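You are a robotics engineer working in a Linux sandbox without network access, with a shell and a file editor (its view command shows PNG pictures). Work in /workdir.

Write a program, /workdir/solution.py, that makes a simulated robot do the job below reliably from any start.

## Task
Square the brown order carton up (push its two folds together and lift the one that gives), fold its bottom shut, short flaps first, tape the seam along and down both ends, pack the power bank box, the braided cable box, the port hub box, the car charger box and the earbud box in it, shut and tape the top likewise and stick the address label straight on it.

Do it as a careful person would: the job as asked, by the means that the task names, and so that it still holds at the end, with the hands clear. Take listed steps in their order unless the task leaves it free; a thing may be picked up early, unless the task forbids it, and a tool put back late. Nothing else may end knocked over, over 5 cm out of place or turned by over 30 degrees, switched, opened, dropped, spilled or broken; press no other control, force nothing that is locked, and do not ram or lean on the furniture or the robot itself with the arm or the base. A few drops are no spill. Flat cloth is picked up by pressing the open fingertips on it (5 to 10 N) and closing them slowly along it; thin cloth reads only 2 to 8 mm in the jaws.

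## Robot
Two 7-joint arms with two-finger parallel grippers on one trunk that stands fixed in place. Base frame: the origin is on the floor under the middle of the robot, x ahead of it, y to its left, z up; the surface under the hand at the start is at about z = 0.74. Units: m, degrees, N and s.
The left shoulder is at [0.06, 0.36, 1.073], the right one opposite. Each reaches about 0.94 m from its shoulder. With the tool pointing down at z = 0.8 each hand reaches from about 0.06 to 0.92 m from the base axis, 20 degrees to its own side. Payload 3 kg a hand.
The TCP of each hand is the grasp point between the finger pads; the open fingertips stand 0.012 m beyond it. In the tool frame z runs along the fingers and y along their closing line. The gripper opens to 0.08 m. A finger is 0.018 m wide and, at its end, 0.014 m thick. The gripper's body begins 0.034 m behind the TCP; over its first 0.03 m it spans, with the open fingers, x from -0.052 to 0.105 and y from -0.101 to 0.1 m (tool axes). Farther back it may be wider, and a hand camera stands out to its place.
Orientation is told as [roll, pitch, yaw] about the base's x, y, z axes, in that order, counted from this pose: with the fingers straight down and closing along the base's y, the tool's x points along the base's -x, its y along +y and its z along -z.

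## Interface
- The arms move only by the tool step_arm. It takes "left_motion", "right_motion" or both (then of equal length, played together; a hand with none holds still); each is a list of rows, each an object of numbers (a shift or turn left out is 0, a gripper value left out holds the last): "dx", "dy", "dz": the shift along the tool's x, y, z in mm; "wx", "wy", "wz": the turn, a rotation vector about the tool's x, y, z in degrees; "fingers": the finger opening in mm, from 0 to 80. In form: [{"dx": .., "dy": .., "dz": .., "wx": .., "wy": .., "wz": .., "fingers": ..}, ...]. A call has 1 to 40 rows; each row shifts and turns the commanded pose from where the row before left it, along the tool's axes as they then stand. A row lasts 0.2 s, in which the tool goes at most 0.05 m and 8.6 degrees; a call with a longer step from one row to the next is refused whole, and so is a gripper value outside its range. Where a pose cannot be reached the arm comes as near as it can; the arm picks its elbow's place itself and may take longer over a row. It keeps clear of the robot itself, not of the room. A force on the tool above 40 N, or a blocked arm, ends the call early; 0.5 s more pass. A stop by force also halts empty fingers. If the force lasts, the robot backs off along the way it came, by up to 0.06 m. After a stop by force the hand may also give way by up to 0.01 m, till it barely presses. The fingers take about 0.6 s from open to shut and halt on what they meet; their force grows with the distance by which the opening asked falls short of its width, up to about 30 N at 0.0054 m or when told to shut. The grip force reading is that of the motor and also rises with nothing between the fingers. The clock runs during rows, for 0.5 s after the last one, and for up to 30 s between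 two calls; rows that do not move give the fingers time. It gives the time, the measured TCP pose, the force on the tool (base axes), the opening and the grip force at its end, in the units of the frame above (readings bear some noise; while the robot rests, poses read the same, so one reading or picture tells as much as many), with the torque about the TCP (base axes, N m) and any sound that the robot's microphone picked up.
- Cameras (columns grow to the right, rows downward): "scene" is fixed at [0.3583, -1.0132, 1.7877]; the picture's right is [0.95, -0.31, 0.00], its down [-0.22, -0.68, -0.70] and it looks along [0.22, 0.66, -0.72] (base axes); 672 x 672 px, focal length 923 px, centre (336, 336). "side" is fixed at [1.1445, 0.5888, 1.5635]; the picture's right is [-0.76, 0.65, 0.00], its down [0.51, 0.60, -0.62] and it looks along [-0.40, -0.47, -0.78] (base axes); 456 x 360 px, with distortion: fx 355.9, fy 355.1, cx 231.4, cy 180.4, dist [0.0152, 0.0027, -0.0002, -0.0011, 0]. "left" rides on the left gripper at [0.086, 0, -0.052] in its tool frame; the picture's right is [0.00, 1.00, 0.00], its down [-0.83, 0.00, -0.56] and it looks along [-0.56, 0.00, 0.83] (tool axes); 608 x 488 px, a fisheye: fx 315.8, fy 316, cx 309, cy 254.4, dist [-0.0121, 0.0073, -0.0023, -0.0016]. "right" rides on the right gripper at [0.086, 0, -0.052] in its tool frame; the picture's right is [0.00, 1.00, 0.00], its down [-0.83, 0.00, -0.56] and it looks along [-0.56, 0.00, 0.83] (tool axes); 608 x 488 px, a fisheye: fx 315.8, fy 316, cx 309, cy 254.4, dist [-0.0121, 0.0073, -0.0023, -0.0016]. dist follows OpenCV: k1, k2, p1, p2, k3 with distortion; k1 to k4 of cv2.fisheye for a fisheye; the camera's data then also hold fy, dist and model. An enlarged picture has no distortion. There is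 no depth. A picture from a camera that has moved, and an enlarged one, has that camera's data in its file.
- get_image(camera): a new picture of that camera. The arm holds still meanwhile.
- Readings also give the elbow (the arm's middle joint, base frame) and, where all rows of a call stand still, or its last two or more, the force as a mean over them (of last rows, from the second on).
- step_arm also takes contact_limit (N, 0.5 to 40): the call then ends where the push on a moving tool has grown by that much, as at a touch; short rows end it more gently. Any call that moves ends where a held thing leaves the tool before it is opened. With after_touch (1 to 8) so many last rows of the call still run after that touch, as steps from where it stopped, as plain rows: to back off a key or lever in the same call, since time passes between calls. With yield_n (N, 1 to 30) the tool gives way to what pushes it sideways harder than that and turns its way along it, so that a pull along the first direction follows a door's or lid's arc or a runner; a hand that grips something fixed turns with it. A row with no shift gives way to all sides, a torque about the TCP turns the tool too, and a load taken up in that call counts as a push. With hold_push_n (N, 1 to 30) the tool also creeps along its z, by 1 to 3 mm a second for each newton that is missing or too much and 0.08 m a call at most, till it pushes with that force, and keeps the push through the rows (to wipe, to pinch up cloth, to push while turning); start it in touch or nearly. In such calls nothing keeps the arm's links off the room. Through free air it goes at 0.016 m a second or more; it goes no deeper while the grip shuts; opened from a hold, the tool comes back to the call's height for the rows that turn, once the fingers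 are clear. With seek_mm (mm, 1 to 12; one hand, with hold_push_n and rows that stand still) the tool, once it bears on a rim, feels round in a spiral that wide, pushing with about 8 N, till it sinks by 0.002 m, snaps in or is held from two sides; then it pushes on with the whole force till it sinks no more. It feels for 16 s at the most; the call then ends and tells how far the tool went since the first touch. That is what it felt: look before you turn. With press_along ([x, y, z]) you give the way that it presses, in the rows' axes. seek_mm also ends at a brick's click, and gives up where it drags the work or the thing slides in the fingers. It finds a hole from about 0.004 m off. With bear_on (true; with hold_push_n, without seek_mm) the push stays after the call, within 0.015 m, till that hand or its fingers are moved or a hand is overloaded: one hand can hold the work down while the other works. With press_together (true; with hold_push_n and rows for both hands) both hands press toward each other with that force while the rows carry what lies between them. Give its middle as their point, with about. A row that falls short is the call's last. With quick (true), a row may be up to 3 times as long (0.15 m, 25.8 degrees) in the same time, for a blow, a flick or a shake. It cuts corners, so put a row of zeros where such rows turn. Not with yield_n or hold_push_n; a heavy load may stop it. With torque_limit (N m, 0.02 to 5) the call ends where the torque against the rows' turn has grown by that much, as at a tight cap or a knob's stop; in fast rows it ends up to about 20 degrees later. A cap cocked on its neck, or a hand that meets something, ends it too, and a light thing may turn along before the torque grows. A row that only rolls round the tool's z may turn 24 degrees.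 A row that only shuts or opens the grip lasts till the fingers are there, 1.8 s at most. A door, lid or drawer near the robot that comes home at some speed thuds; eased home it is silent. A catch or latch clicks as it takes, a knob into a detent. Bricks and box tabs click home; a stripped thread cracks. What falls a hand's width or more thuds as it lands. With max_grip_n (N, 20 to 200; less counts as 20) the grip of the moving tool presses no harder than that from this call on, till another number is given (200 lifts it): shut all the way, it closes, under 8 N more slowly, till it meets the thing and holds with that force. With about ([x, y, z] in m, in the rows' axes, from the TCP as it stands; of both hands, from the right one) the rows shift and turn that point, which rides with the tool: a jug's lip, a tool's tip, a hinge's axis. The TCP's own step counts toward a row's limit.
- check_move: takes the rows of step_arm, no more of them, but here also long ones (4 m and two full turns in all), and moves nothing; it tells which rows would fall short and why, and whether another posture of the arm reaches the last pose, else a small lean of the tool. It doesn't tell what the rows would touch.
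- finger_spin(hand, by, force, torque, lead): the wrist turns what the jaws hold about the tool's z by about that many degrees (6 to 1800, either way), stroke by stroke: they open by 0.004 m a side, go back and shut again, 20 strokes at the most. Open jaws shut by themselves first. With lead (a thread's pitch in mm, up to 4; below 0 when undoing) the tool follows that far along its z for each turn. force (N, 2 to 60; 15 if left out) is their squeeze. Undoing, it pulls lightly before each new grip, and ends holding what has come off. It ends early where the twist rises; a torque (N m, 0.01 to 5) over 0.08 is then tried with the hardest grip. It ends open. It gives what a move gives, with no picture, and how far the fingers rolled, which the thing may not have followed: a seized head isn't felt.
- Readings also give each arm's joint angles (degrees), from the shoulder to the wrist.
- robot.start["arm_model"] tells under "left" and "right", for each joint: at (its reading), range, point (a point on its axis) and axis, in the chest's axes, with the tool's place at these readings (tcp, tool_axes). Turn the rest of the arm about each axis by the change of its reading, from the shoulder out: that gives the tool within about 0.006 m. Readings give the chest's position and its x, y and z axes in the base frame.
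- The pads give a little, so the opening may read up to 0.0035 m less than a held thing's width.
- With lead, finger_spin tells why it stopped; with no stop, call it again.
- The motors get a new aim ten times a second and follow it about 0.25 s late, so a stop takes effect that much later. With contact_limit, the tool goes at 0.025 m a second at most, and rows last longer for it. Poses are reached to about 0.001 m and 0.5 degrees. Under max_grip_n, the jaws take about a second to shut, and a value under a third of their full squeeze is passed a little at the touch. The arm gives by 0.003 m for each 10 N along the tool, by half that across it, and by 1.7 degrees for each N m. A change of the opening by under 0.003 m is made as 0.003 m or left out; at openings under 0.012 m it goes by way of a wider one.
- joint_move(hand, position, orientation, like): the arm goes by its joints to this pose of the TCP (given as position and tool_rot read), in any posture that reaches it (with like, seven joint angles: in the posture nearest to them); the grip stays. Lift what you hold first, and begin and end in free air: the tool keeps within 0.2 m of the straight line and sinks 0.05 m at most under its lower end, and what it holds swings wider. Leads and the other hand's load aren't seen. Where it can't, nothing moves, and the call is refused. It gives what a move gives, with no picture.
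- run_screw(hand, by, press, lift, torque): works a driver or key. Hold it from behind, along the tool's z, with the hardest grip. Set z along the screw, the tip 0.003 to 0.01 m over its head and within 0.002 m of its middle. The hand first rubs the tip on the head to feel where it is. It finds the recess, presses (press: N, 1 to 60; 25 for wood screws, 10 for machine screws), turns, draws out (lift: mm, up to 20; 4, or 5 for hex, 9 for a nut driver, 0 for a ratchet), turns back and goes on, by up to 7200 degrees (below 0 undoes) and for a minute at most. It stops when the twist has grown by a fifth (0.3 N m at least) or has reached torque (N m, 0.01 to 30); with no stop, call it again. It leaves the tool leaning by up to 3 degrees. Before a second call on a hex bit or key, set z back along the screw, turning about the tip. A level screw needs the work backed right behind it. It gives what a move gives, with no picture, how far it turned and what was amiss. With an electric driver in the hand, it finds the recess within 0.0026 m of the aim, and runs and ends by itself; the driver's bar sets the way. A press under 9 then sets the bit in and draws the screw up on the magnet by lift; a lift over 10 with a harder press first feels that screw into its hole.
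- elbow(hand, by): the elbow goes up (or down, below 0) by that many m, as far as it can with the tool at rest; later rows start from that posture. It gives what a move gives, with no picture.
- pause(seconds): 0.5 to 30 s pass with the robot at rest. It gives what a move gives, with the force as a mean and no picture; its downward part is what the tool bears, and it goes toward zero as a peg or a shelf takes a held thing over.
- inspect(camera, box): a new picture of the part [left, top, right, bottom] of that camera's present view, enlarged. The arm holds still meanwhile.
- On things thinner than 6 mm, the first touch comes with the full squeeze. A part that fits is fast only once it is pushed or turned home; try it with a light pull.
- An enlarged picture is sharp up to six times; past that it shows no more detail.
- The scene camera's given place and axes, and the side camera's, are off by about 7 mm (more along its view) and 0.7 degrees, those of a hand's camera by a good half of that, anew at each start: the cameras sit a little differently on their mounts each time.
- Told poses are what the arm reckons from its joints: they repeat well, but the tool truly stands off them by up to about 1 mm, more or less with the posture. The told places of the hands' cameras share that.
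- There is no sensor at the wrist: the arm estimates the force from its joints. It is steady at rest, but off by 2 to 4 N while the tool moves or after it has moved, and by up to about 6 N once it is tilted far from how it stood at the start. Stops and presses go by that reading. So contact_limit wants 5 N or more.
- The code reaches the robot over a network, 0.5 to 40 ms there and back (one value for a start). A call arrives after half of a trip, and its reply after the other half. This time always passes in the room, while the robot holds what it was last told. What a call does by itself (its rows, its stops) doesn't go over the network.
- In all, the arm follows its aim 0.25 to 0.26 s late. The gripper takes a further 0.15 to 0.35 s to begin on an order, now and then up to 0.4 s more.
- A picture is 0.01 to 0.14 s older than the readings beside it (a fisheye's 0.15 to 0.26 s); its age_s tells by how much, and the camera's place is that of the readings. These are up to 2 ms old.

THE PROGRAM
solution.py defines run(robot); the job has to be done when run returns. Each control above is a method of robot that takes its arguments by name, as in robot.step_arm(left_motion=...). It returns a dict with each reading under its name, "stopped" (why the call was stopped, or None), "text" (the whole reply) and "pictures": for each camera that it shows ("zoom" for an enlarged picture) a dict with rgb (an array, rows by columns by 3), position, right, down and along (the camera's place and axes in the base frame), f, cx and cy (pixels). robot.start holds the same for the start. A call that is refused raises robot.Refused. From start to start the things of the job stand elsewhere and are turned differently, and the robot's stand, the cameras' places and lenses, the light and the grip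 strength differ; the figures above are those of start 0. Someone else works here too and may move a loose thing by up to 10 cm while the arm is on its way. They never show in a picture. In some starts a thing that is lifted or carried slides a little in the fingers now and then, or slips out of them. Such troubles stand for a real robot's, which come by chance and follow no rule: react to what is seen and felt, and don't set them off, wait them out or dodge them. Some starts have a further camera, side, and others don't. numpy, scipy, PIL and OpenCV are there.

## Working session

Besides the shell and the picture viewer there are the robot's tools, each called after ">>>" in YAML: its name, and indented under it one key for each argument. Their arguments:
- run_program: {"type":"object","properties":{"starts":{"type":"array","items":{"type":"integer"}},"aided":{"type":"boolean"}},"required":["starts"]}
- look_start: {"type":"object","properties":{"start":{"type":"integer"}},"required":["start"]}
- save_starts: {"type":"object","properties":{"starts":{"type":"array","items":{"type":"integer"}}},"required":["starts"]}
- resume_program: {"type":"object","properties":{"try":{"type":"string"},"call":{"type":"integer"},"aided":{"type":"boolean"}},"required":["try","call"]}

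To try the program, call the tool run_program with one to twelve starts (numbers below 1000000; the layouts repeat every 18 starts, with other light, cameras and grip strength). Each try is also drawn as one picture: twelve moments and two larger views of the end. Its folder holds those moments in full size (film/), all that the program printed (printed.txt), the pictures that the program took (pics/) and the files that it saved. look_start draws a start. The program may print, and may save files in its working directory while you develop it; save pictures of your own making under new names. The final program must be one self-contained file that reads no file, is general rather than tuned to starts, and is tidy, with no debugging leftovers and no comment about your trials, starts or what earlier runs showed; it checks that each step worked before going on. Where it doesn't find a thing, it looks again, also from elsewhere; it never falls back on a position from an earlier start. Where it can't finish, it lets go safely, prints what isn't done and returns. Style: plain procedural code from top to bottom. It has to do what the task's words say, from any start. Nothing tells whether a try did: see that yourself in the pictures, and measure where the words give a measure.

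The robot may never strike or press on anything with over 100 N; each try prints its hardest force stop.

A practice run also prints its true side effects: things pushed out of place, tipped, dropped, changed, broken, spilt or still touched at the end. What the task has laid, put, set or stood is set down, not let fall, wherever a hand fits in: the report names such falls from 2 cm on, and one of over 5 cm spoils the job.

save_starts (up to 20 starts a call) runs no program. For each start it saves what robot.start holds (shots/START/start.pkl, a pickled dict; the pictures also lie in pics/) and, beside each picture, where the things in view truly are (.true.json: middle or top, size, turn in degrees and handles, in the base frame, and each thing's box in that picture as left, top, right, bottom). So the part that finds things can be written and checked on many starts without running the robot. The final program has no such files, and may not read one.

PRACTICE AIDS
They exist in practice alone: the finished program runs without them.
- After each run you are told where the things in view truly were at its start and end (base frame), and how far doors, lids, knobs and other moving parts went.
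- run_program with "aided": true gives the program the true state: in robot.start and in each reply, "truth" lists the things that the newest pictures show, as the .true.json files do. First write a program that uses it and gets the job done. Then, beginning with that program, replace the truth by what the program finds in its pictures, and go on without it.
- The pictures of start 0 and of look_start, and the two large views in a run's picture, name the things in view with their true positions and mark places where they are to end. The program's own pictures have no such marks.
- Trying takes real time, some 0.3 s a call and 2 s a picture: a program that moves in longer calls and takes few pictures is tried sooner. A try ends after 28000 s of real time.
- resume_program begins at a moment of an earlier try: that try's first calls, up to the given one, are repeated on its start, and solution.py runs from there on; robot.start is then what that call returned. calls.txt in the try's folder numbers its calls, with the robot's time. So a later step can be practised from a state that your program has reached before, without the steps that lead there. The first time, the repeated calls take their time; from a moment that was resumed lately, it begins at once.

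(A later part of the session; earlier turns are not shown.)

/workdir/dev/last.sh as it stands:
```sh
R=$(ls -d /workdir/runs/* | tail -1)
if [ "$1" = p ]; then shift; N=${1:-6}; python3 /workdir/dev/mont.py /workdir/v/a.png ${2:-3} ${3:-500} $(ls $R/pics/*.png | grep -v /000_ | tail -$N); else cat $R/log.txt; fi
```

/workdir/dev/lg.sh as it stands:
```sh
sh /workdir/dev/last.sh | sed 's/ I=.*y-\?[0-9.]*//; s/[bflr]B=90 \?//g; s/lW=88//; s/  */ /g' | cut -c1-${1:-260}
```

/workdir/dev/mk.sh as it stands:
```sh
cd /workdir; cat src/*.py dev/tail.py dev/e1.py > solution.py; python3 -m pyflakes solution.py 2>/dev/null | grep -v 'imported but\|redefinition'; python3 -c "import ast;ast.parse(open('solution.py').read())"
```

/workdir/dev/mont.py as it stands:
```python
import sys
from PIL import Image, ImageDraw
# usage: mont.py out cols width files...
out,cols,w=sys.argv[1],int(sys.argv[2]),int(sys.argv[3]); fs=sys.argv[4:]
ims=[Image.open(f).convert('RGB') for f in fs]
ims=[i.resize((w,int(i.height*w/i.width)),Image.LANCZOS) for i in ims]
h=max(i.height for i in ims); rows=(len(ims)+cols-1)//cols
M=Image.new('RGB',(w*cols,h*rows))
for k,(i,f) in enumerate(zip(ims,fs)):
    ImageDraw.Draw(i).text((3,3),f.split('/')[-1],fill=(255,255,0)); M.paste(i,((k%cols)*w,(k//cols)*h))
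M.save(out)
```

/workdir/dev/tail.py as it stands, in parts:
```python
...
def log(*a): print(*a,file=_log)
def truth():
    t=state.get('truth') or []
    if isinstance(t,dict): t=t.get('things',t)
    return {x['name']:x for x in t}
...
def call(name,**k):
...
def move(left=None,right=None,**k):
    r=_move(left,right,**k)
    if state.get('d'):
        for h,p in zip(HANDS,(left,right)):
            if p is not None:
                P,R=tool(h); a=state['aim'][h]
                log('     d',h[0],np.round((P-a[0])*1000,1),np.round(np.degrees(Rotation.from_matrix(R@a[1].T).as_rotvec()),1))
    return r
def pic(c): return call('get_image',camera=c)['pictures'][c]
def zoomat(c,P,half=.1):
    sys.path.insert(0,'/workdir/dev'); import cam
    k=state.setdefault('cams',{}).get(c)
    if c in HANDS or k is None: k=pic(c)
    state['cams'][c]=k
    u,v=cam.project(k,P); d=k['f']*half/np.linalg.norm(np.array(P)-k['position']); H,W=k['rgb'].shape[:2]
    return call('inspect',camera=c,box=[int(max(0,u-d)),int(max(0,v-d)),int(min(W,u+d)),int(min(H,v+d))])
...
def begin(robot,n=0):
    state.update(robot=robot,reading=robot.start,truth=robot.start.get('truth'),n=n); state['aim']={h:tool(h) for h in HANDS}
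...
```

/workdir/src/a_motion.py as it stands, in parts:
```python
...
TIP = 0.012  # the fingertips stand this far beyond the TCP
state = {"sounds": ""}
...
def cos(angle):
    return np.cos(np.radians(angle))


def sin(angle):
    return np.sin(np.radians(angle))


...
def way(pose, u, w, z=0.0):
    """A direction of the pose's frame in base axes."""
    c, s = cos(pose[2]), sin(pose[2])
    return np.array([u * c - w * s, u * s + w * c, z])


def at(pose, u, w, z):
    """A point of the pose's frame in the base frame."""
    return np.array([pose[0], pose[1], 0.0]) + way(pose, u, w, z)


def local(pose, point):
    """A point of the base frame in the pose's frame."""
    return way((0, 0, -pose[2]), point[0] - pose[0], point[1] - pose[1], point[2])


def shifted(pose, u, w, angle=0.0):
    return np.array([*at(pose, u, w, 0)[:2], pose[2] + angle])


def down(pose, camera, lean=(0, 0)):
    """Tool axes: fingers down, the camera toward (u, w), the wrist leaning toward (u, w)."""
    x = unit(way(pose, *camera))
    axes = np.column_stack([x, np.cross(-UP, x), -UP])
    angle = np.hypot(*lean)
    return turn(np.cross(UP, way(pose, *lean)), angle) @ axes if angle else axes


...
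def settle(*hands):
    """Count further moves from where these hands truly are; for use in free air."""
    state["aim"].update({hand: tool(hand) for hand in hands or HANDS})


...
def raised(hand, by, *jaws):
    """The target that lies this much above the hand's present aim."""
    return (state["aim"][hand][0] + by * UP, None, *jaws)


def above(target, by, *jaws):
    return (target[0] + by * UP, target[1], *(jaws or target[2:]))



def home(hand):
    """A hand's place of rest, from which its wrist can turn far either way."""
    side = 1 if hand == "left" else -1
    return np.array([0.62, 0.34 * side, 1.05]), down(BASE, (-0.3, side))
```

>>> resume_program:
  try: "075_start11"
  call: 346
  aided: true

```text
start 11: the program ran to its end; ended at 751 s after 12 calls; force stops 0; side effects: none; picture: runs/077_start11/film.png
truly, at the start (base frame, m): brown order carton middle [0.73, 0.09, 0.742], turned -90.0 degrees; power bank box middle [0.825, 0.285, 0.758], turned 1.0 degrees; brown order carton inside top [0.685, 0.09, 0.833], turned -90.0 degrees; braided cable box middle [0.83, 0.372, 0.753], turned -1.0 degrees; port hub box middle [0.81, -0.28, 0.754], turned 1.0 degrees; car charger box middle [0.68, 0.372, 0.758], turned -2.0 degrees; earbud box middle [0.685, 0.285, 0.759], turned 2.0 degrees; address label middle [0.815, -0.405, 0.815], turned -90.0 degrees; brown order carton left bottom flap middle [0.638, 0.13, 0.749], turned to 0.0 degrees (shut 90.0, open 0.0); brown order carton back bottom flap middle [0.634, -0.09, 0.752], turned to 0.0 degrees (shut 90.0, open 0.0); brown order carton right bottom flap middle [0.638, -0.13, 0.745], turned to -0.0 degrees (shut 90.0, open 0.0); brown order carton front bottom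 flap middle [0.634, 0.09, 0.742], turned to 0.0 degrees (shut 90.0, open 0.0); brown order carton back wall middle [0.73, -0.09, 0.752], turned to 178.0 degrees (shut 90.0, open 0.0); brown order carton left wall middle [0.73, 0.13, 0.749], turned to 2.0 degrees (shut 90.0, open 0.0); brown order carton back top flap middle [0.826, -0.09, 0.752], turned to 0.0 degrees (shut 90.0, open 0.0); red tape gun middle [0.646, -0.416, 0.769], turned 92.0 degrees
truly, at the end (base frame, m): brown order carton middle [0.629, -0.125, 0.792], turned 150.0 degrees; port hub box middle [0.79, -0.233, 0.754], turned -28.0 degrees; address label middle [0.815, -0.405, 0.815], turned -90.0 degrees; brown order carton right top flap middle [0.599, 0.0, 0.839], turned to 89.9 degrees (shut 90.0, open 0.0); brown order carton right wall middle [0.559, 0.022, 0.792], turned to 88.4 degrees (shut 90.0, open 0.0); brown order carton back top flap middle [0.694, -0.003, 0.843], turned to 90.1 degrees (shut 90.0, open 0.0); brown order carton front top flap middle [0.652, -0.085, 0.843], turned to 90.1 degrees (shut 90.0, open 0.0); red tape gun middle [0.646, -0.4, 0.769], turned 92.0 degrees; brown order carton back wall middle [0.717, 0.037, 0.792], turned to 91.6 degrees (shut 90.0, open 0.0); label feeder middle [0.841, -0.405, 0.777], turned -90.0 degrees; brown order carton left top flap middle [0.747, -0.088, 0.839], turned to 89.9 degrees (shut 90.0, open 0.0); brown order carton left wall middle [0.787, -0.11, 0.792], turned to 88.4 degrees (shut 90.0, open 0.0)
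truly, parts that move: brown order carton left bottom flap turns from 90 (shut) to 0 (open) degrees: 0 at the start, 0 to 0 on the way, 0 at the end; brown order carton back bottom flap turns from 90 (shut) to 0 (open) degrees: 0 at the start, 0 to 0 on the way, 0 at the end; brown order carton right bottom flap turns from 90 (shut) to 0 (open) degrees: -0 at the start, -0 to -0 on the way, -0 at the end; brown order carton front bottom flap turns from 90 (shut) to 0 (open) degrees: 0 at the start, 0 to 0 on the way, 0 at the end; brown order carton back wall turns from 90 (shut) to 0 (open) degrees: 178 at the start, 91.6 to 178 on the way, 91.6 at the end; brown order carton left wall turns from 90 (shut) to 0 (open) degrees: 2 at the start, 2 to 88.4 on the way, 88.4 at the end; brown order carton back top flap turns from 90 (shut) to 0 (open) degrees: 0 at the start, 0 to 90.1 on the way, 90.1 at the end; brown order carton front top flap turns from 90 (shut) to 0 (open) degrees: 90.1 at the start, 90.1 to 90.1 on the way, 90.1 at the end
```

```bash
cd /workdir && sh dev/lg.sh 400; sh dev/last.sh p 7 3 600
```

```text
#347 main:762 t742 R(-1,1,0)w80 [ 0.842 -0.147 0.93 ] q[12, 56, 8, 53, -16, 63, -126] bT=90 fT=90 lT=90 rT=90
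#349 main:763 t746 R(-2,-0,2)w80 [ 0.699 -0.404 0.95 ] q[11, 24, -16, 105, 8, 51, -9] bT=90 fT=90 lT=90 rT=90
{'name': 'address label', 'centre': [0.815, -0.405, 0.815], 'size': [0.076, 0.114, 0.0], 'yaw': -90.0, 'tilt': 0, 'foot_top_z': [0.814, 0.816]} {'name': 'label feeder', 'centre': [0.841, -0.405, 0.777], 'size': [0.12, 0.118, 0.075], 'yaw': -90.0, 'tilt': 0, 'foot_top_z': [0.74, 0.815]}
#352 main:765 t747 R(-1,2,1)w80 [ 0.68 -0.405 0.86 ] q[-8, 27, 8, 128, 28, -6, -31] bT=90 fT=90 lT=90 rT=90
#354 main:766 t749 R(0,0,0)w80 [ 0.679 -0.405 1.01 ] q[9, 7, -12, 130, 13, 12, -15] bT=90 fT=90 lT=90 rT=90
#355 main:767 t751 L(0,1,0)w80 [0.5 0.058 0.93 ] q[-26, 13, 60, 136, -24, 29, 21] bT=90 fT=90 lT=90 rT=90
```

View /workdir/v/a.png

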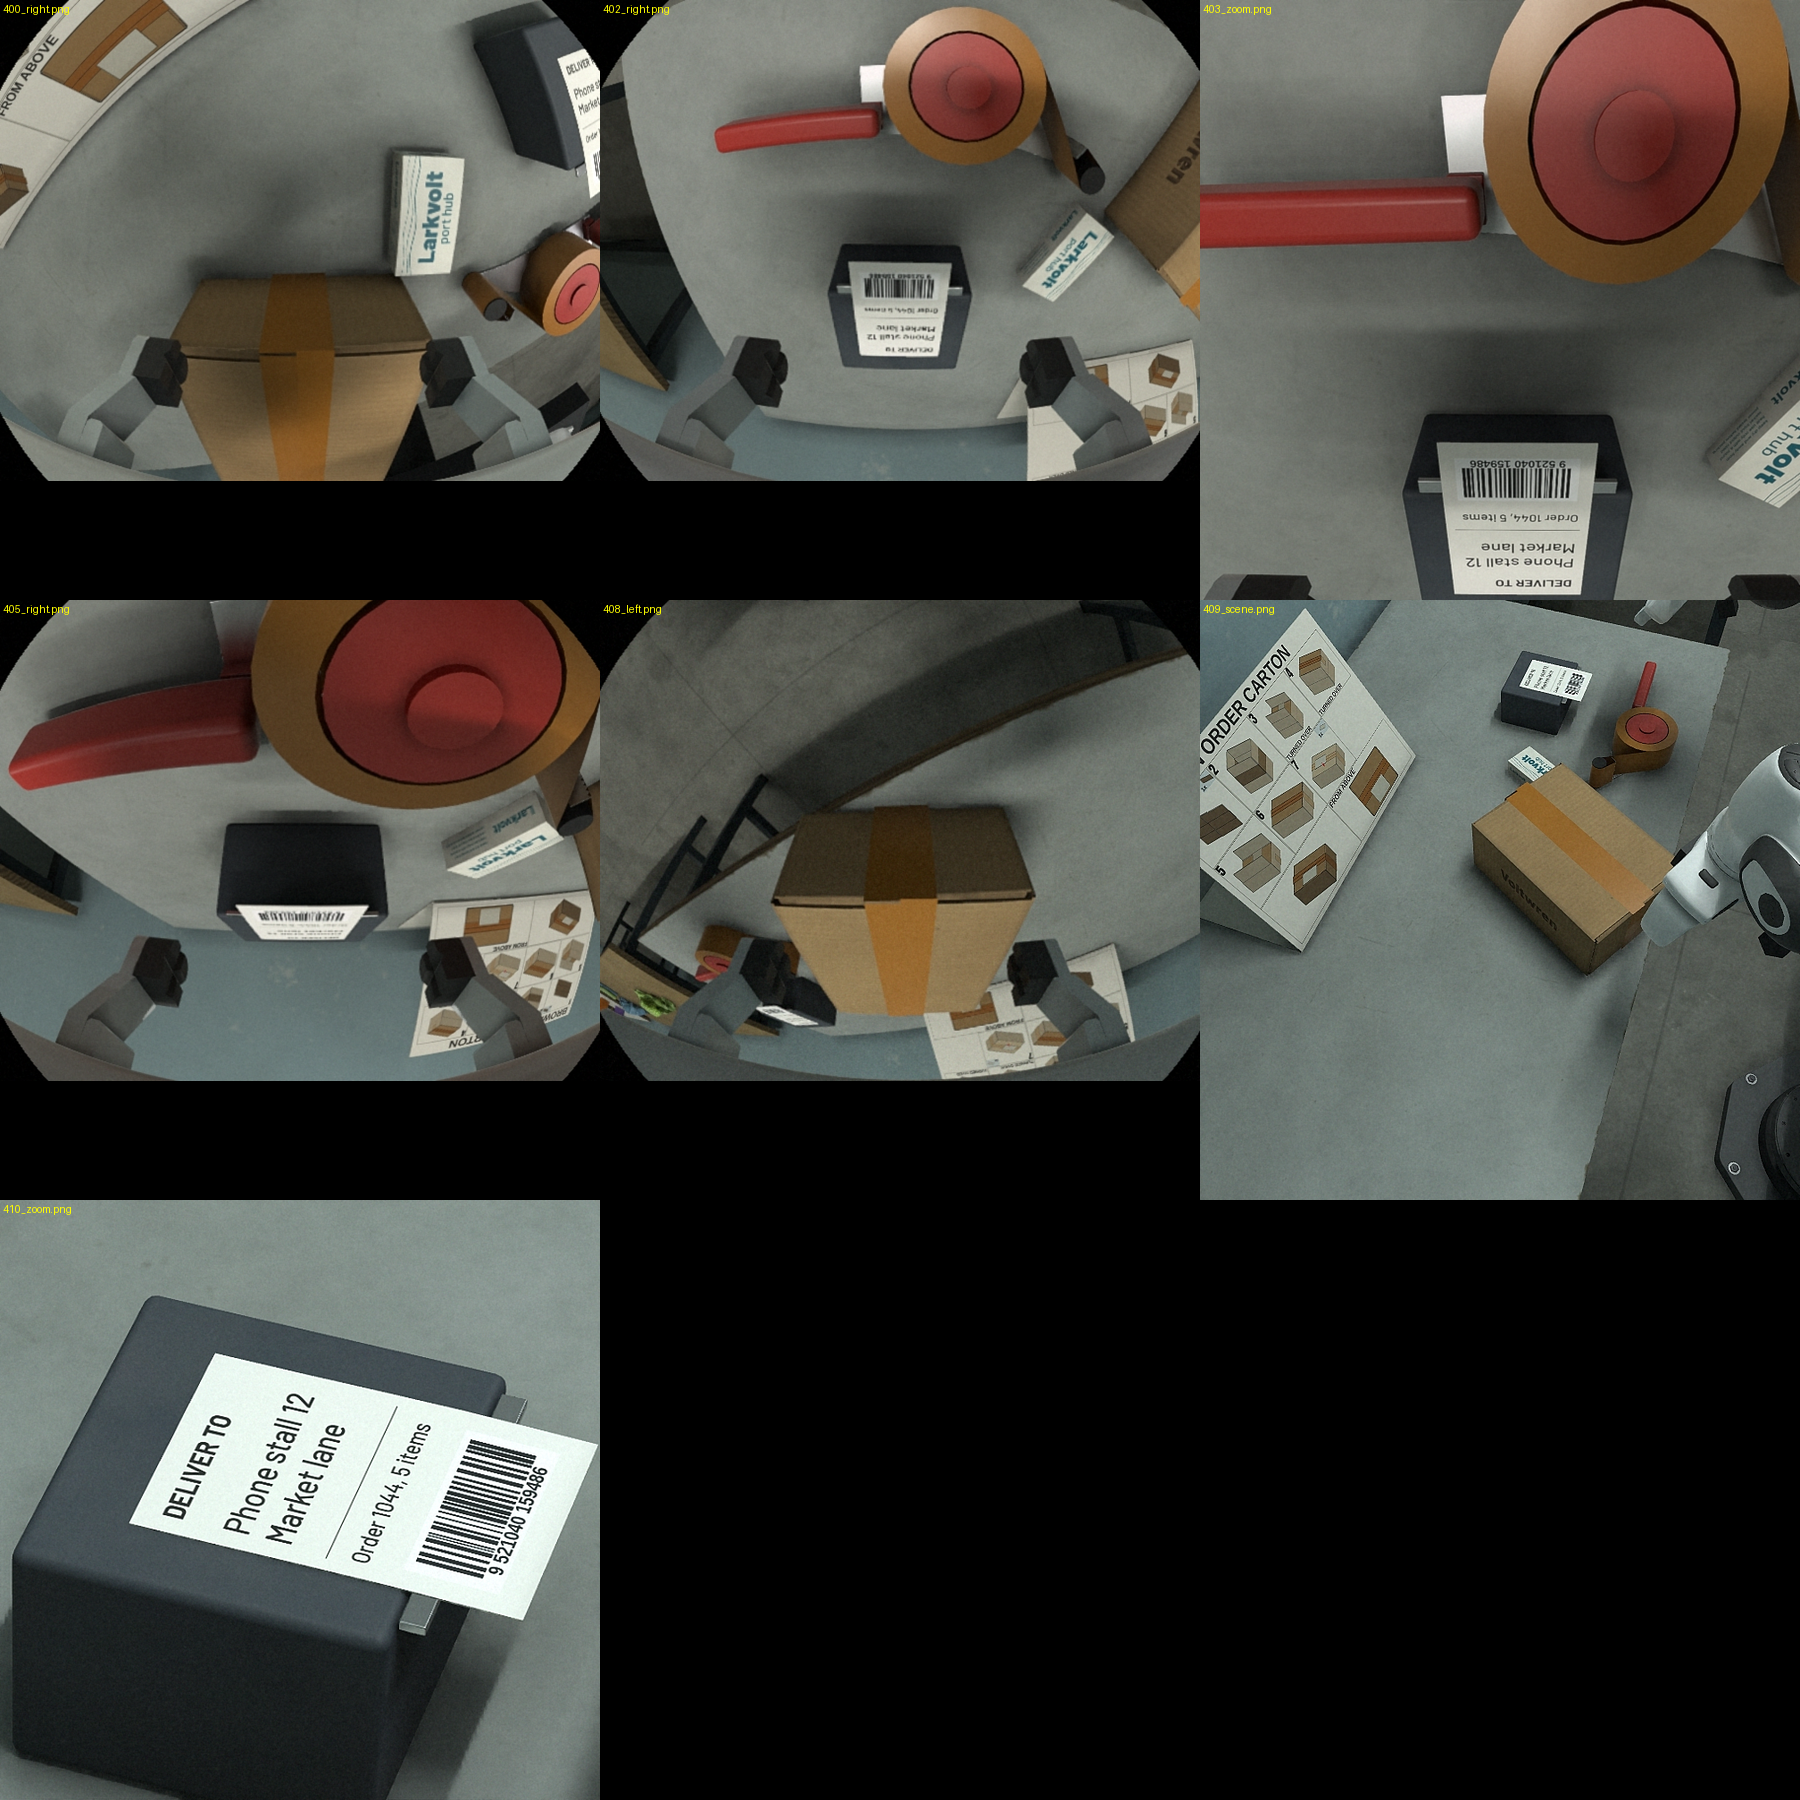

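```bash
cd /workdir && cat > dev/e1.py <<'E'
def under(label,u,dz,jaws,lean=30,bite=.014):
    axes=down(label,(0,-1),(-lean,0)); n=way(label,cos(lean),0,sin(lean))
    return at(label,-.057+u,0,.815+dz)+(bite-TIP)*axes[:,2]+n*jaws/2000,axes,jaws
def zl(P,h=.07):
    zoomat('scene',P,h)
def main(robot):
    begin(robot,346); state['q']=1
    c=np.array([.6712,-.045,-31.]); L=np.array([.815,-.405,0.])
    move(right=(at(c,.2,0,.93),down(c,(1,0),(-10,0)),80)); pic('right'); call('inspect',camera='right',box=[230,250,380,400])
    move(left=(at(c,-.2,0,.93),down(c,(-1,0),(-10,0)),80)); pic('left'); call('inspect',camera='left',box=[220,180,380,340])
    move(left=home('left'))
    s=under(L,-.004,0,40)
    move(right=[above(s,.12),above(s,.03)]); settle('right'); move(right=s,step=.01); pic('right'); zl([.78,-.405,.82])
    move(right=[under(L,0,0,40),under(L,.001,.006,40),under(L,.004,.012,40),under(L,.008,.017,40)],step=.003); pic('right'); zl([.78,-.405,.82])
    move(right=[under(L,.008,.017,j) for j in (35,30,25,20,15,10,5,0,0,0)],step=.003); pic('right'); zl([.78,-.405,.82])
    move(right=under(L,.025,.05,0),step=.005); pic('right'); zl([.79,-.405,.84])
    move(right=under(L,.06,.13,0),step=.005); pic('right'); zl([.81,-.405,.88],.09)
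E
sh dev/mk.sh
```

```text
(no output)
```

>>> resume_program:
  try: "075_start11"
  call: 346
  aided: true

```text
start 11: the program ran to its end; ended at 762 s after 24 calls; force stops 0; side effects: none; picture: runs/078_start11/film.png
truly, at the start (base frame, m): brown order carton middle [0.73, 0.09, 0.742], turned -90.0 degrees; power bank box middle [0.825, 0.285, 0.758], turned 1.0 degrees; brown order carton inside top [0.685, 0.09, 0.833], turned -90.0 degrees; braided cable box middle [0.83, 0.372, 0.753], turned -1.0 degrees; port hub box middle [0.81, -0.28, 0.754], turned 1.0 degrees; car charger box middle [0.68, 0.372, 0.758], turned -2.0 degrees; earbud box middle [0.685, 0.285, 0.759], turned 2.0 degrees; address label middle [0.815, -0.405, 0.815], turned -90.0 degrees; brown order carton left bottom flap middle [0.638, 0.13, 0.749], turned to 0.0 degrees (shut 90.0, open 0.0); brown order carton back bottom flap middle [0.634, -0.09, 0.752], turned to 0.0 degrees (shut 90.0, open 0.0); brown order carton right bottom flap middle [0.638, -0.13, 0.745], turned to -0.0 degrees (shut 90.0, open 0.0); brown order carton front bottom flap middle [0.634, 0.09, 0.742], turned to 0.0 degrees (shut 90.0, open 0.0); brown order carton back wall middle [0.73, -0.09, 0.752], turned to 178.0 degrees (shut 90.0, open 0.0); brown order carton left wall middle [0.73, 0.13, 0.749], turned to 2.0 degrees (shut 90.0, open 0.0); brown order carton back top flap middle [0.826, -0.09, 0.752], turned to 0.0 degrees (shut 90.0, open 0.0); red tape gun middle [0.646, -0.416, 0.769], turned 92.0 degrees
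truly, at the end (base frame, m): brown order carton middle [0.629, -0.125, 0.792], turned 150.0 degrees; port hub box middle [0.79, -0.233, 0.754], turned -28.0 degrees; address label middle [0.815, -0.405, 0.815], turned -90.0 degrees; label feeder middle [0.841, -0.405, 0.777], turned -90.0 degrees; red tape gun middle [0.646, -0.4, 0.769], turned 92.0 degrees; brown order carton left wall middle [0.787, -0.11, 0.792], turned to 88.4 degrees (shut 90.0, open 0.0); brown order carton left top flap middle [0.747, -0.088, 0.839], turned to 89.9 degrees (shut 90.0, open 0.0); brown order carton front top flap middle [0.652, -0.085, 0.843], turned to 90.1 degrees (shut 90.0, open 0.0); brown order carton right top flap middle [0.599, 0.0, 0.839], turned to 89.9 degrees (shut 90.0, open 0.0); brown order carton back top flap middle [0.694, -0.003, 0.843], turned to 90.1 degrees (shut 90.0, open 0.0); brown order carton back wall middle [0.717, 0.037, 0.792], turned to 91.6 degrees (shut 90.0, open 0.0); brown order carton right wall middle [0.559, 0.022, 0.792], turned to 88.4 degrees (shut 90.0, open 0.0)
truly, parts that move: brown order carton left bottom flap turns from 90 (shut) to 0 (open) degrees: 0 at the start, 0 to 89.7 on the way, 89.7 at the end; brown order carton back bottom flap turns from 90 (shut) to 0 (open) degrees: 0 at the start, 0 to 0 on the way, 0 at the end; brown order carton right bottom flap turns from 90 (shut) to 0 (open) degrees: -0 at the start, -0 to 89.7 on the way, 89.7 at the end; brown order carton front bottom flap turns from 90 (shut) to 0 (open) degrees: 0 at the start, 0 to 0 on the way, 0 at the end; brown order carton back wall turns from 90 (shut) to 0 (open) degrees: 178 at the start, 91.6 to 178 on the way, 91.6 at the end; brown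 order carton left wall turns from 90 (shut) to 0 (open) degrees: 2 at the start, 2 to 88.4 on the way, 88.4 at the end; brown order carton back top flap turns from 90 (shut) to 0 (open) degrees: 0 at the start, 0 to 90.1 on the way, 90.1 at the end; brown order carton front top flap turns from 90 (shut) to 0 (open) degrees: 90.1 at the start, 90.1 to 90.1 on the way, 90.1 at the end
```

```bash
cd /workdir && sh dev/lg.sh 200; R=$(ls -d runs/* | tail -1); python3 dev/mont.py v/a.png 4 450 $(ls $R/pics/*.png | grep -v '000_\|scene' | sed '1d;3d')
```

```text
#347 main:767 t742 R(-0,2,0)w80 [ 0.842 -0.147 0.93 ] q[12, 57, 9, 52, -16, 64, -126] bT=90 fT=90 lT=90 rT=90
#350 main:768 t744 L(0,2,1)w80 [0.5 0.057 0.93 ] q[-26, 13, 59, 135, -24, 29, 21] bT=90 fT=90 lT=90 rT=90
#353 main:769 t746 L(1,1,-1)w80 [0.62 0.341 1.05 ] q[-65, 9, 69, 117, -10, 60, -64] bT=90 fT=90 lT=90 rT=90
#354 main:771 t749 R(-1,1,0)w40 [ 0.773 -0.404 0.853] q[-7, 38, 3, 109, 1, 2, -96] bT=90 fT=90 lT=90 rT=90
#355 main:771 t750 R(-7,2,22)w39 [ 0.772 -0.404 0.836] q[-7, 40, 3, 109, 1, 0, -96] bT=90 fT=90 lT=90 rT=90
#359 main:772 t753 R(-9,2,3)w41 [ 0.781 -0.405 0.84 ] q[-7, 41, 3, 106, 0, 3, -95] bT=90 fT=90 lT=90 rT=90
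#362 main:773 t756 R(3,2,4)w0 [ 0.767 -0.405 0.832] q[-7, 40, 3, 110, 0, 0, -95] bT=90 fT=90 lT=90 rT=90
#365 main:774 t758 R(0,1,-0)w0 [ 0.784 -0.405 0.864] q[-7, 38, 3, 107, 0, 4, -94] bT=90 fT=90 lT=90 rT=90
#368 main:775 t762 R(-0,0,2)w0 [ 0.818 -0.405 0.943] q[-5, 34, 2, 99, 1, 16, -95] bT=90 fT=90 lT=90 rT=90
```

View /workdir/v/a.png

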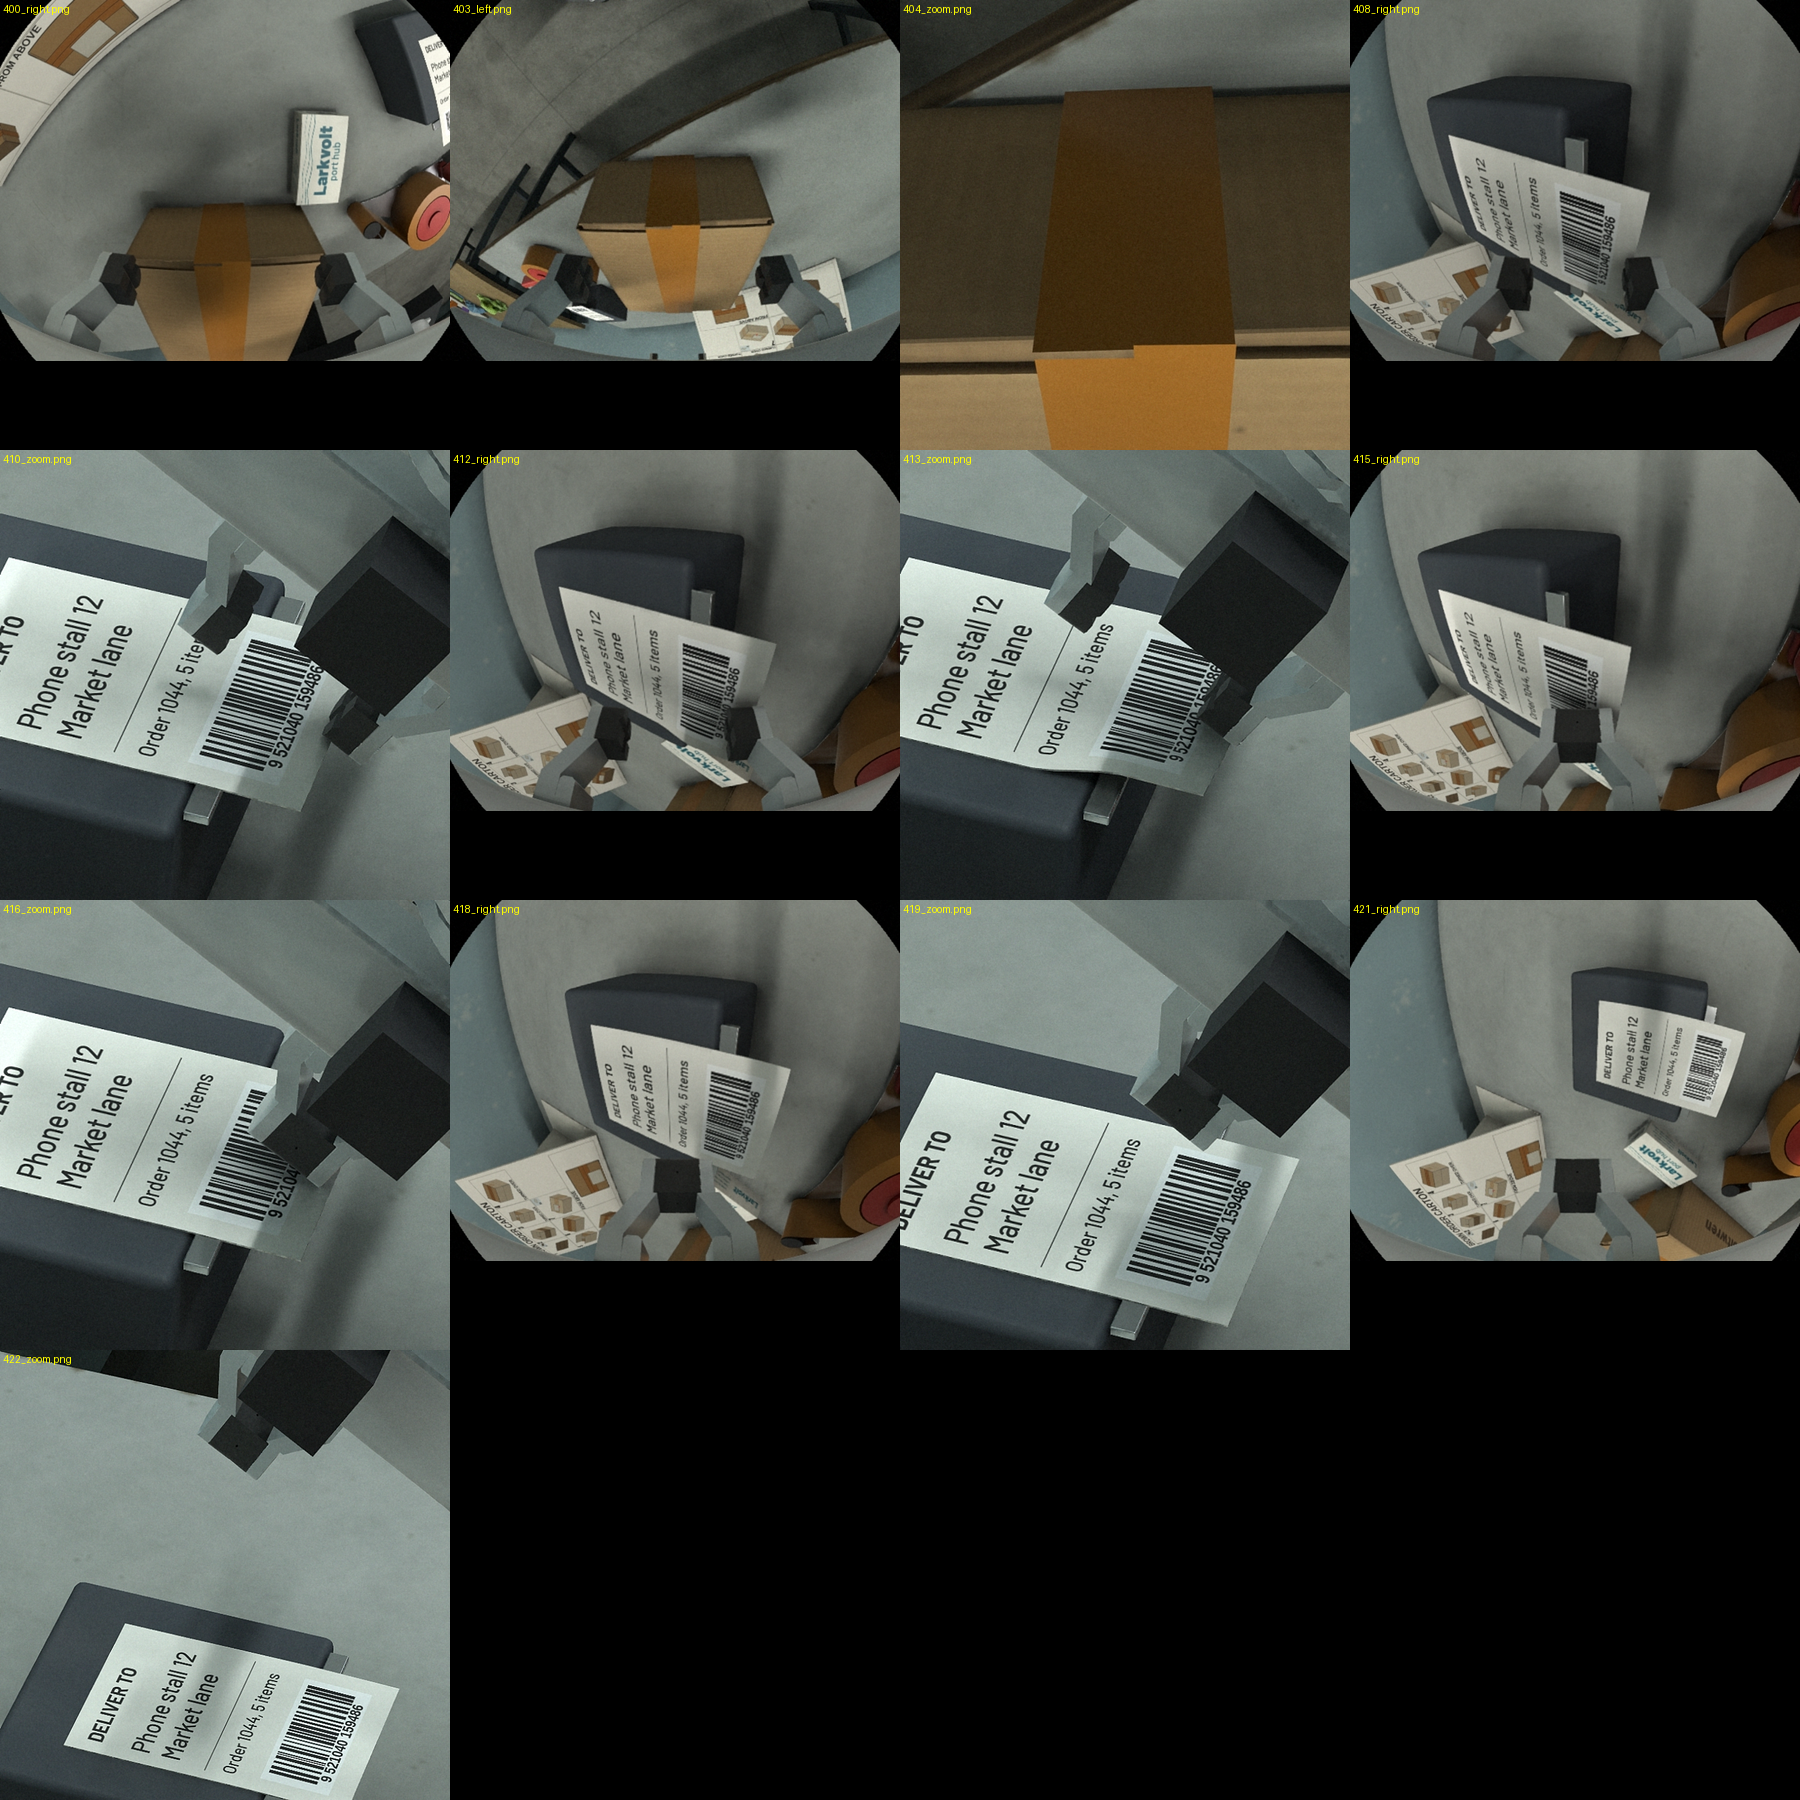

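```bash
cd /workdir && cat > dev/e1.py <<'E'
def under(label,u,dz,jaws,lean=30,bite=.014):
    axes=down(label,(0,-1),(-lean,0)); n=way(label,cos(lean),0,sin(lean))
    return at(label,-.057+u,0,.815+dz)+(bite-TIP)*axes[:,2]+n*jaws/2000,axes,jaws
def zl(P,h=.07):
    zoomat('scene',P,h); t=truth().get('address label'); log('   label',t and (t['centre'],t['yaw'],t['tilt'],t['foot_top_z']))
def main(robot):
    begin(robot,346); state['q']=1
    L=np.array([.815,-.405,0.])
    s=under(L,-.016,0,50)
    move(right=[above(s,.12),above(s,.03)]); settle('right'); move(right=[s,under(L,-.003,0,50)],step=.005); pic('right')
    move(right=[under(L,0,0,50),under(L,.0005,.006,50),under(L,.002,.012,50)],step=.003); pic('right'); zl([.78,-.405,.82])
    move(right=[under(L,.005,.018,50),under(L,.009,.025,50)],step=.003); pic('right'); zl([.78,-.405,.82])
    move(right=[under(L,.009,.025,j) for j in (45,40,35,30,25,20,15,10,5,0,0,0)],step=.003); pic('right'); zl([.78,-.405,.82])
    move(right=under(L,.025,.05,0),step=.005); pic('right'); zl([.79,-.405,.84])
    move(right=under(L,.06,.13,0),step=.005); pic('right'); zl([.81,-.405,.88],.09)
E
sh dev/mk.sh
```

```text
(no output)
```

>>> resume_program:
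  try: "075_start11"
  call: 346
  aided: true

```text
start 11: the program ran to its end; ended at 756 s after 19 calls; force stops 0; side effects: order label is still touched; picture: runs/079_start11/film.png
truly, at the start (base frame, m): brown order carton middle [0.73, 0.09, 0.742], turned -90.0 degrees; power bank box middle [0.825, 0.285, 0.758], turned 1.0 degrees; brown order carton inside top [0.685, 0.09, 0.833], turned -90.0 degrees; braided cable box middle [0.83, 0.372, 0.753], turned -1.0 degrees; port hub box middle [0.81, -0.28, 0.754], turned 1.0 degrees; car charger box middle [0.68, 0.372, 0.758], turned -2.0 degrees; earbud box middle [0.685, 0.285, 0.759], turned 2.0 degrees; address label middle [0.815, -0.405, 0.815], turned -90.0 degrees; brown order carton left bottom flap middle [0.638, 0.13, 0.749], turned to 0.0 degrees (shut 90.0, open 0.0); brown order carton back bottom flap middle [0.634, -0.09, 0.752], turned to 0.0 degrees (shut 90.0, open 0.0); brown order carton right bottom flap middle [0.638, -0.13, 0.745], turned to -0.0 degrees (shut 90.0, open 0.0); brown order carton front bottom flap middle [0.634, 0.09, 0.742], turned to 0.0 degrees (shut 90.0, open 0.0); brown order carton back wall middle [0.73, -0.09, 0.752], turned to 178.0 degrees (shut 90.0, open 0.0); brown order carton left wall middle [0.73, 0.13, 0.749], turned to 2.0 degrees (shut 90.0, open 0.0); brown order carton back top flap middle [0.826, -0.09, 0.752], turned to 0.0 degrees (shut 90.0, open 0.0); red tape gun middle [0.646, -0.416, 0.769], turned 92.0 degrees
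truly, at the end (base frame, m): brown order carton middle [0.629, -0.125, 0.792], turned 150.0 degrees; port hub box middle [0.79, -0.233, 0.754], turned -28.0 degrees; address label middle [0.842, -0.405, 0.894], turned -90.0 degrees; label feeder middle [0.841, -0.405, 0.777], turned -90.0 degrees; red tape gun middle [0.646, -0.4, 0.769], turned 92.0 degrees; brown order carton left wall middle [0.787, -0.11, 0.792], turned to 88.4 degrees (shut 90.0, open 0.0); brown order carton left top flap middle [0.747, -0.088, 0.839], turned to 89.9 degrees (shut 90.0, open 0.0); brown order carton front top flap middle [0.652, -0.085, 0.843], turned to 90.1 degrees (shut 90.0, open 0.0); brown order carton right top flap middle [0.599, 0.0, 0.839], turned to 89.9 degrees (shut 90.0, open 0.0); brown order carton back top flap middle [0.694, -0.003, 0.843], turned to 90.1 degrees (shut 90.0, open 0.0); brown order carton back wall middle [0.717, 0.037, 0.792], turned to 91.6 degrees (shut 90.0, open 0.0); brown order carton right wall middle [0.559, 0.022, 0.792], turned to 88.4 degrees (shut 90.0, open 0.0)
truly, parts that move: brown order carton left bottom flap turns from 90 (shut) to 0 (open) degrees: 0 at the start, 0 to 0 on the way, 0 at the end; brown order carton back bottom flap turns from 90 (shut) to 0 (open) degrees: 0 at the start, 0 to 0 on the way, 0 at the end; brown order carton right bottom flap turns from 90 (shut) to 0 (open) degrees: -0 at the start, -0 to -0 on the way, -0 at the end; brown order carton front bottom flap turns from 90 (shut) to 0 (open) degrees: 0 at the start, 0 to 0 on the way, 0 at the end; brown order carton back wall turns from 90 (shut) to 0 (open) degrees: 178 at the start, 91.6 to 178 on the way, 91.6 at the end; brown order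 carton left wall turns from 90 (shut) to 0 (open) degrees: 2 at the start, 2 to 88.4 on the way, 88.4 at the end; brown order carton back top flap turns from 90 (shut) to 0 (open) degrees: 0 at the start, 0 to 90.1 on the way, 90.1 at the end; brown order carton front top flap turns from 90 (shut) to 0 (open) degrees: 90.1 at the start, 90.1 to 90.1 on the way, 90.1 at the end
```

```bash
cd /workdir && sh dev/lg.sh 200; R=$(ls -d runs/* | tail -1); python3 dev/mont.py v/a.png 4 400 $(ls $R/pics/*.png | grep -v '000_\|scene')
```

```text
#347 main:768 t741 R(-2,2,2)w50 [ 0.765 -0.404 0.856] q[-6, 37, 3, 111, 3, 1, -98] bT=90 fT=90 lT=90 rT=90
#348 main:768 t744 R(-1,1,1)w50 [ 0.778 -0.404 0.826] q[-6, 42, 3, 107, 2, 0, -97] bT=90 fT=90 lT=90 rT=90
#350 main:769 t745 R(-1,1,1)w50 [ 0.783 -0.405 0.838] q[-6, 41, 3, 106, 2, 2, -97] bT=90 fT=90 lT=90 rT=90
 label ([0.816, -0.405, 0.822], -90.0, 0, [0.815, 0.829])
#354 main:770 t747 R(-1,2,1)w50 [ 0.79 -0.405 0.851] q[-6, 40, 3, 105, 2, 4, -97] bT=90 fT=90 lT=90 rT=90
 label ([0.82, -0.405, 0.828], -90.0, 0, [0.815, 0.841])
#357 main:771 t750 R(4,3,8)w0 [ 0.77 -0.404 0.844] q[-7, 39, 3, 110, 2, 0, -96] bT=90 fT=90 lT=90 rT=90
 label ([0.789, -0.405, 0.852], -90.0, 75, [0.815, 0.889])
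#360 main:772 t752 R(-0,2,0)w0 [ 0.784 -0.405 0.863] q[-6, 38, 3, 107, 1, 4, -96] bT=90 fT=90 lT=90 rT=90
 label ([0.828, -0.405, 0.84], -90.0, 26, [0.815, 0.866])
#363 main:773 t756 R(-0,2,1)w0 [ 0.819 -0.405 0.944] q[-4, 34, 1, 99, 3, 16, -96] bT=90 fT=90 lT=90 rT=90
 label ([0.842, -0.405, 0.894], -90.0, 67, [0.843, 0.946])
```

View /workdir/v/a.png

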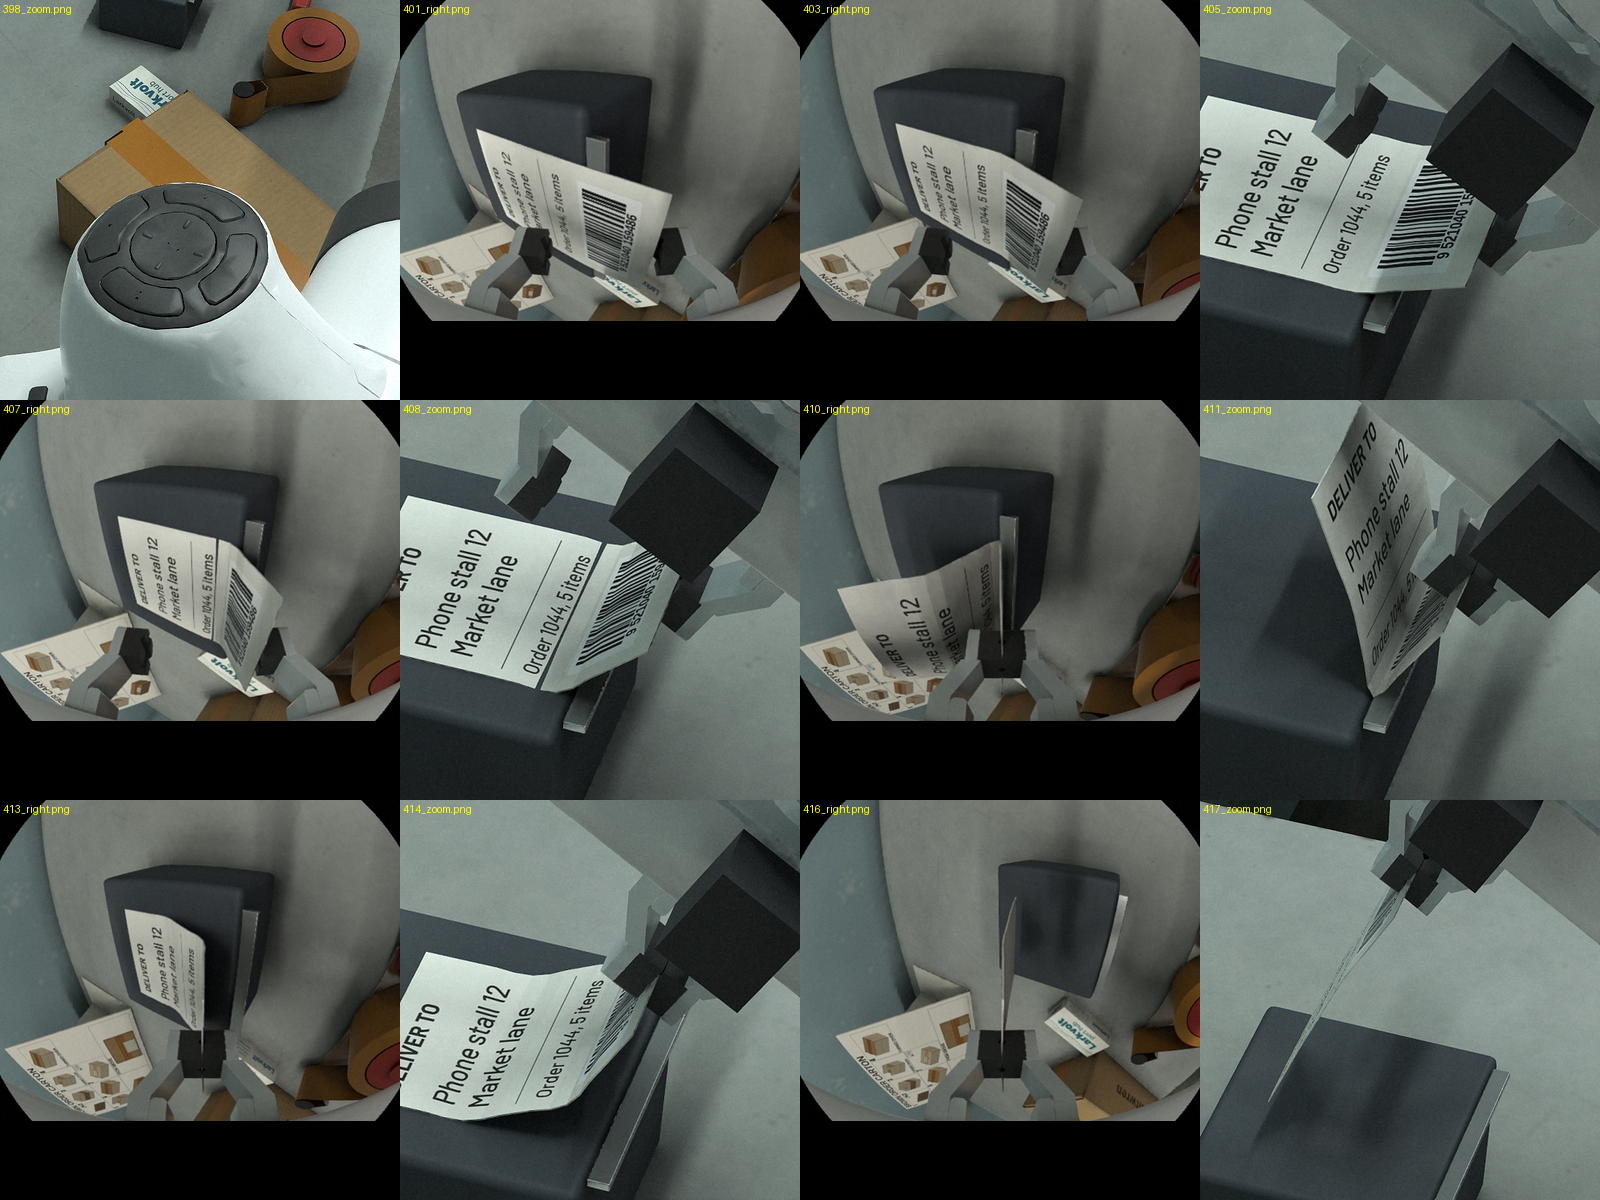

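```bash
cd /workdir && cat > dev/e1.py <<'E'
def under(label,u,dz,jaws,lean=30,bite=.014,z=.815):
    axes=down(label,(0,-1),(-lean,0)); n=way(label,cos(lean),0,sin(lean))
    return at(label,-.057+u,0,z+dz)+(bite-TIP)*axes[:,2]+n*jaws/2000,axes,jaws
def zl(P,h=.07):
    zoomat('scene',P,h); t=truth().get('address label'); log('   label',t and (np.round(local(state['c'],t['centre']),3),t['yaw'],t['tilt'],t['foot_top_z']))
def main(robot):
    begin(robot,346); state['q']=1; c=state['c']=np.array([.6712,-.045,-31.])
    L=np.array([.815,-.405,0.])
    s=under(L,-.016,0,50)
    move(left=(np.array([.5,.45,1.05]),None),right=above(s,.12)); move(right=above(s,.03)); settle('right'); move(right=[s,under(L,-.003,0,50)],step=.005)
    move(right=[under(L,0,0,50),under(L,.0005,.006,50),under(L,.002,.012,50),under(L,.005,.018,50),under(L,.009,.025,50),under(L,.015,.031,50)],step=.003)
    move(right=[under(L,.018,.035,j) for j in (45,40,35,30,25,20,15,10,5,0,0,0)],step=.003); zl([.78,-.405,.82])
    move(right=[under(L,.025,.05,0),under(L,.06,.13,0)],step=.005)
    G=shifted(c,0,.045); top=.848; P=at(G,0,0,.87)
    lay=lambda u,dz,j=0,lean=40: under(G,u,dz,j,lean,z=top)
    move(right=[raised('right',.07),lay(.05,.14)],step=.02); move(right=lay(.05,.105),step=.005); zl(P,.09)
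    move(right=lay(.045,.09),step=.003); zl(P,.09)
    move(right=lay(.03,.07),step=.003); zl(P,.09)
    move(right=lay(.02,.05),step=.003); zl(P,.09)
    move(right=lay(.014,.031),step=.003); zl(P,.09)
    move(right=[lay(.014,.031,j) for j in (5,10,15,20,25,30,30,30)],step=.003); zl(P,.09)
    move(right=lay(-.01,.035,30),step=.003); zl(P,.09)
    move(right=lay(-.03,.09,30),step=.01); zl(P,.09)
E
sh dev/mk.sh
```

```text
(no output)
```

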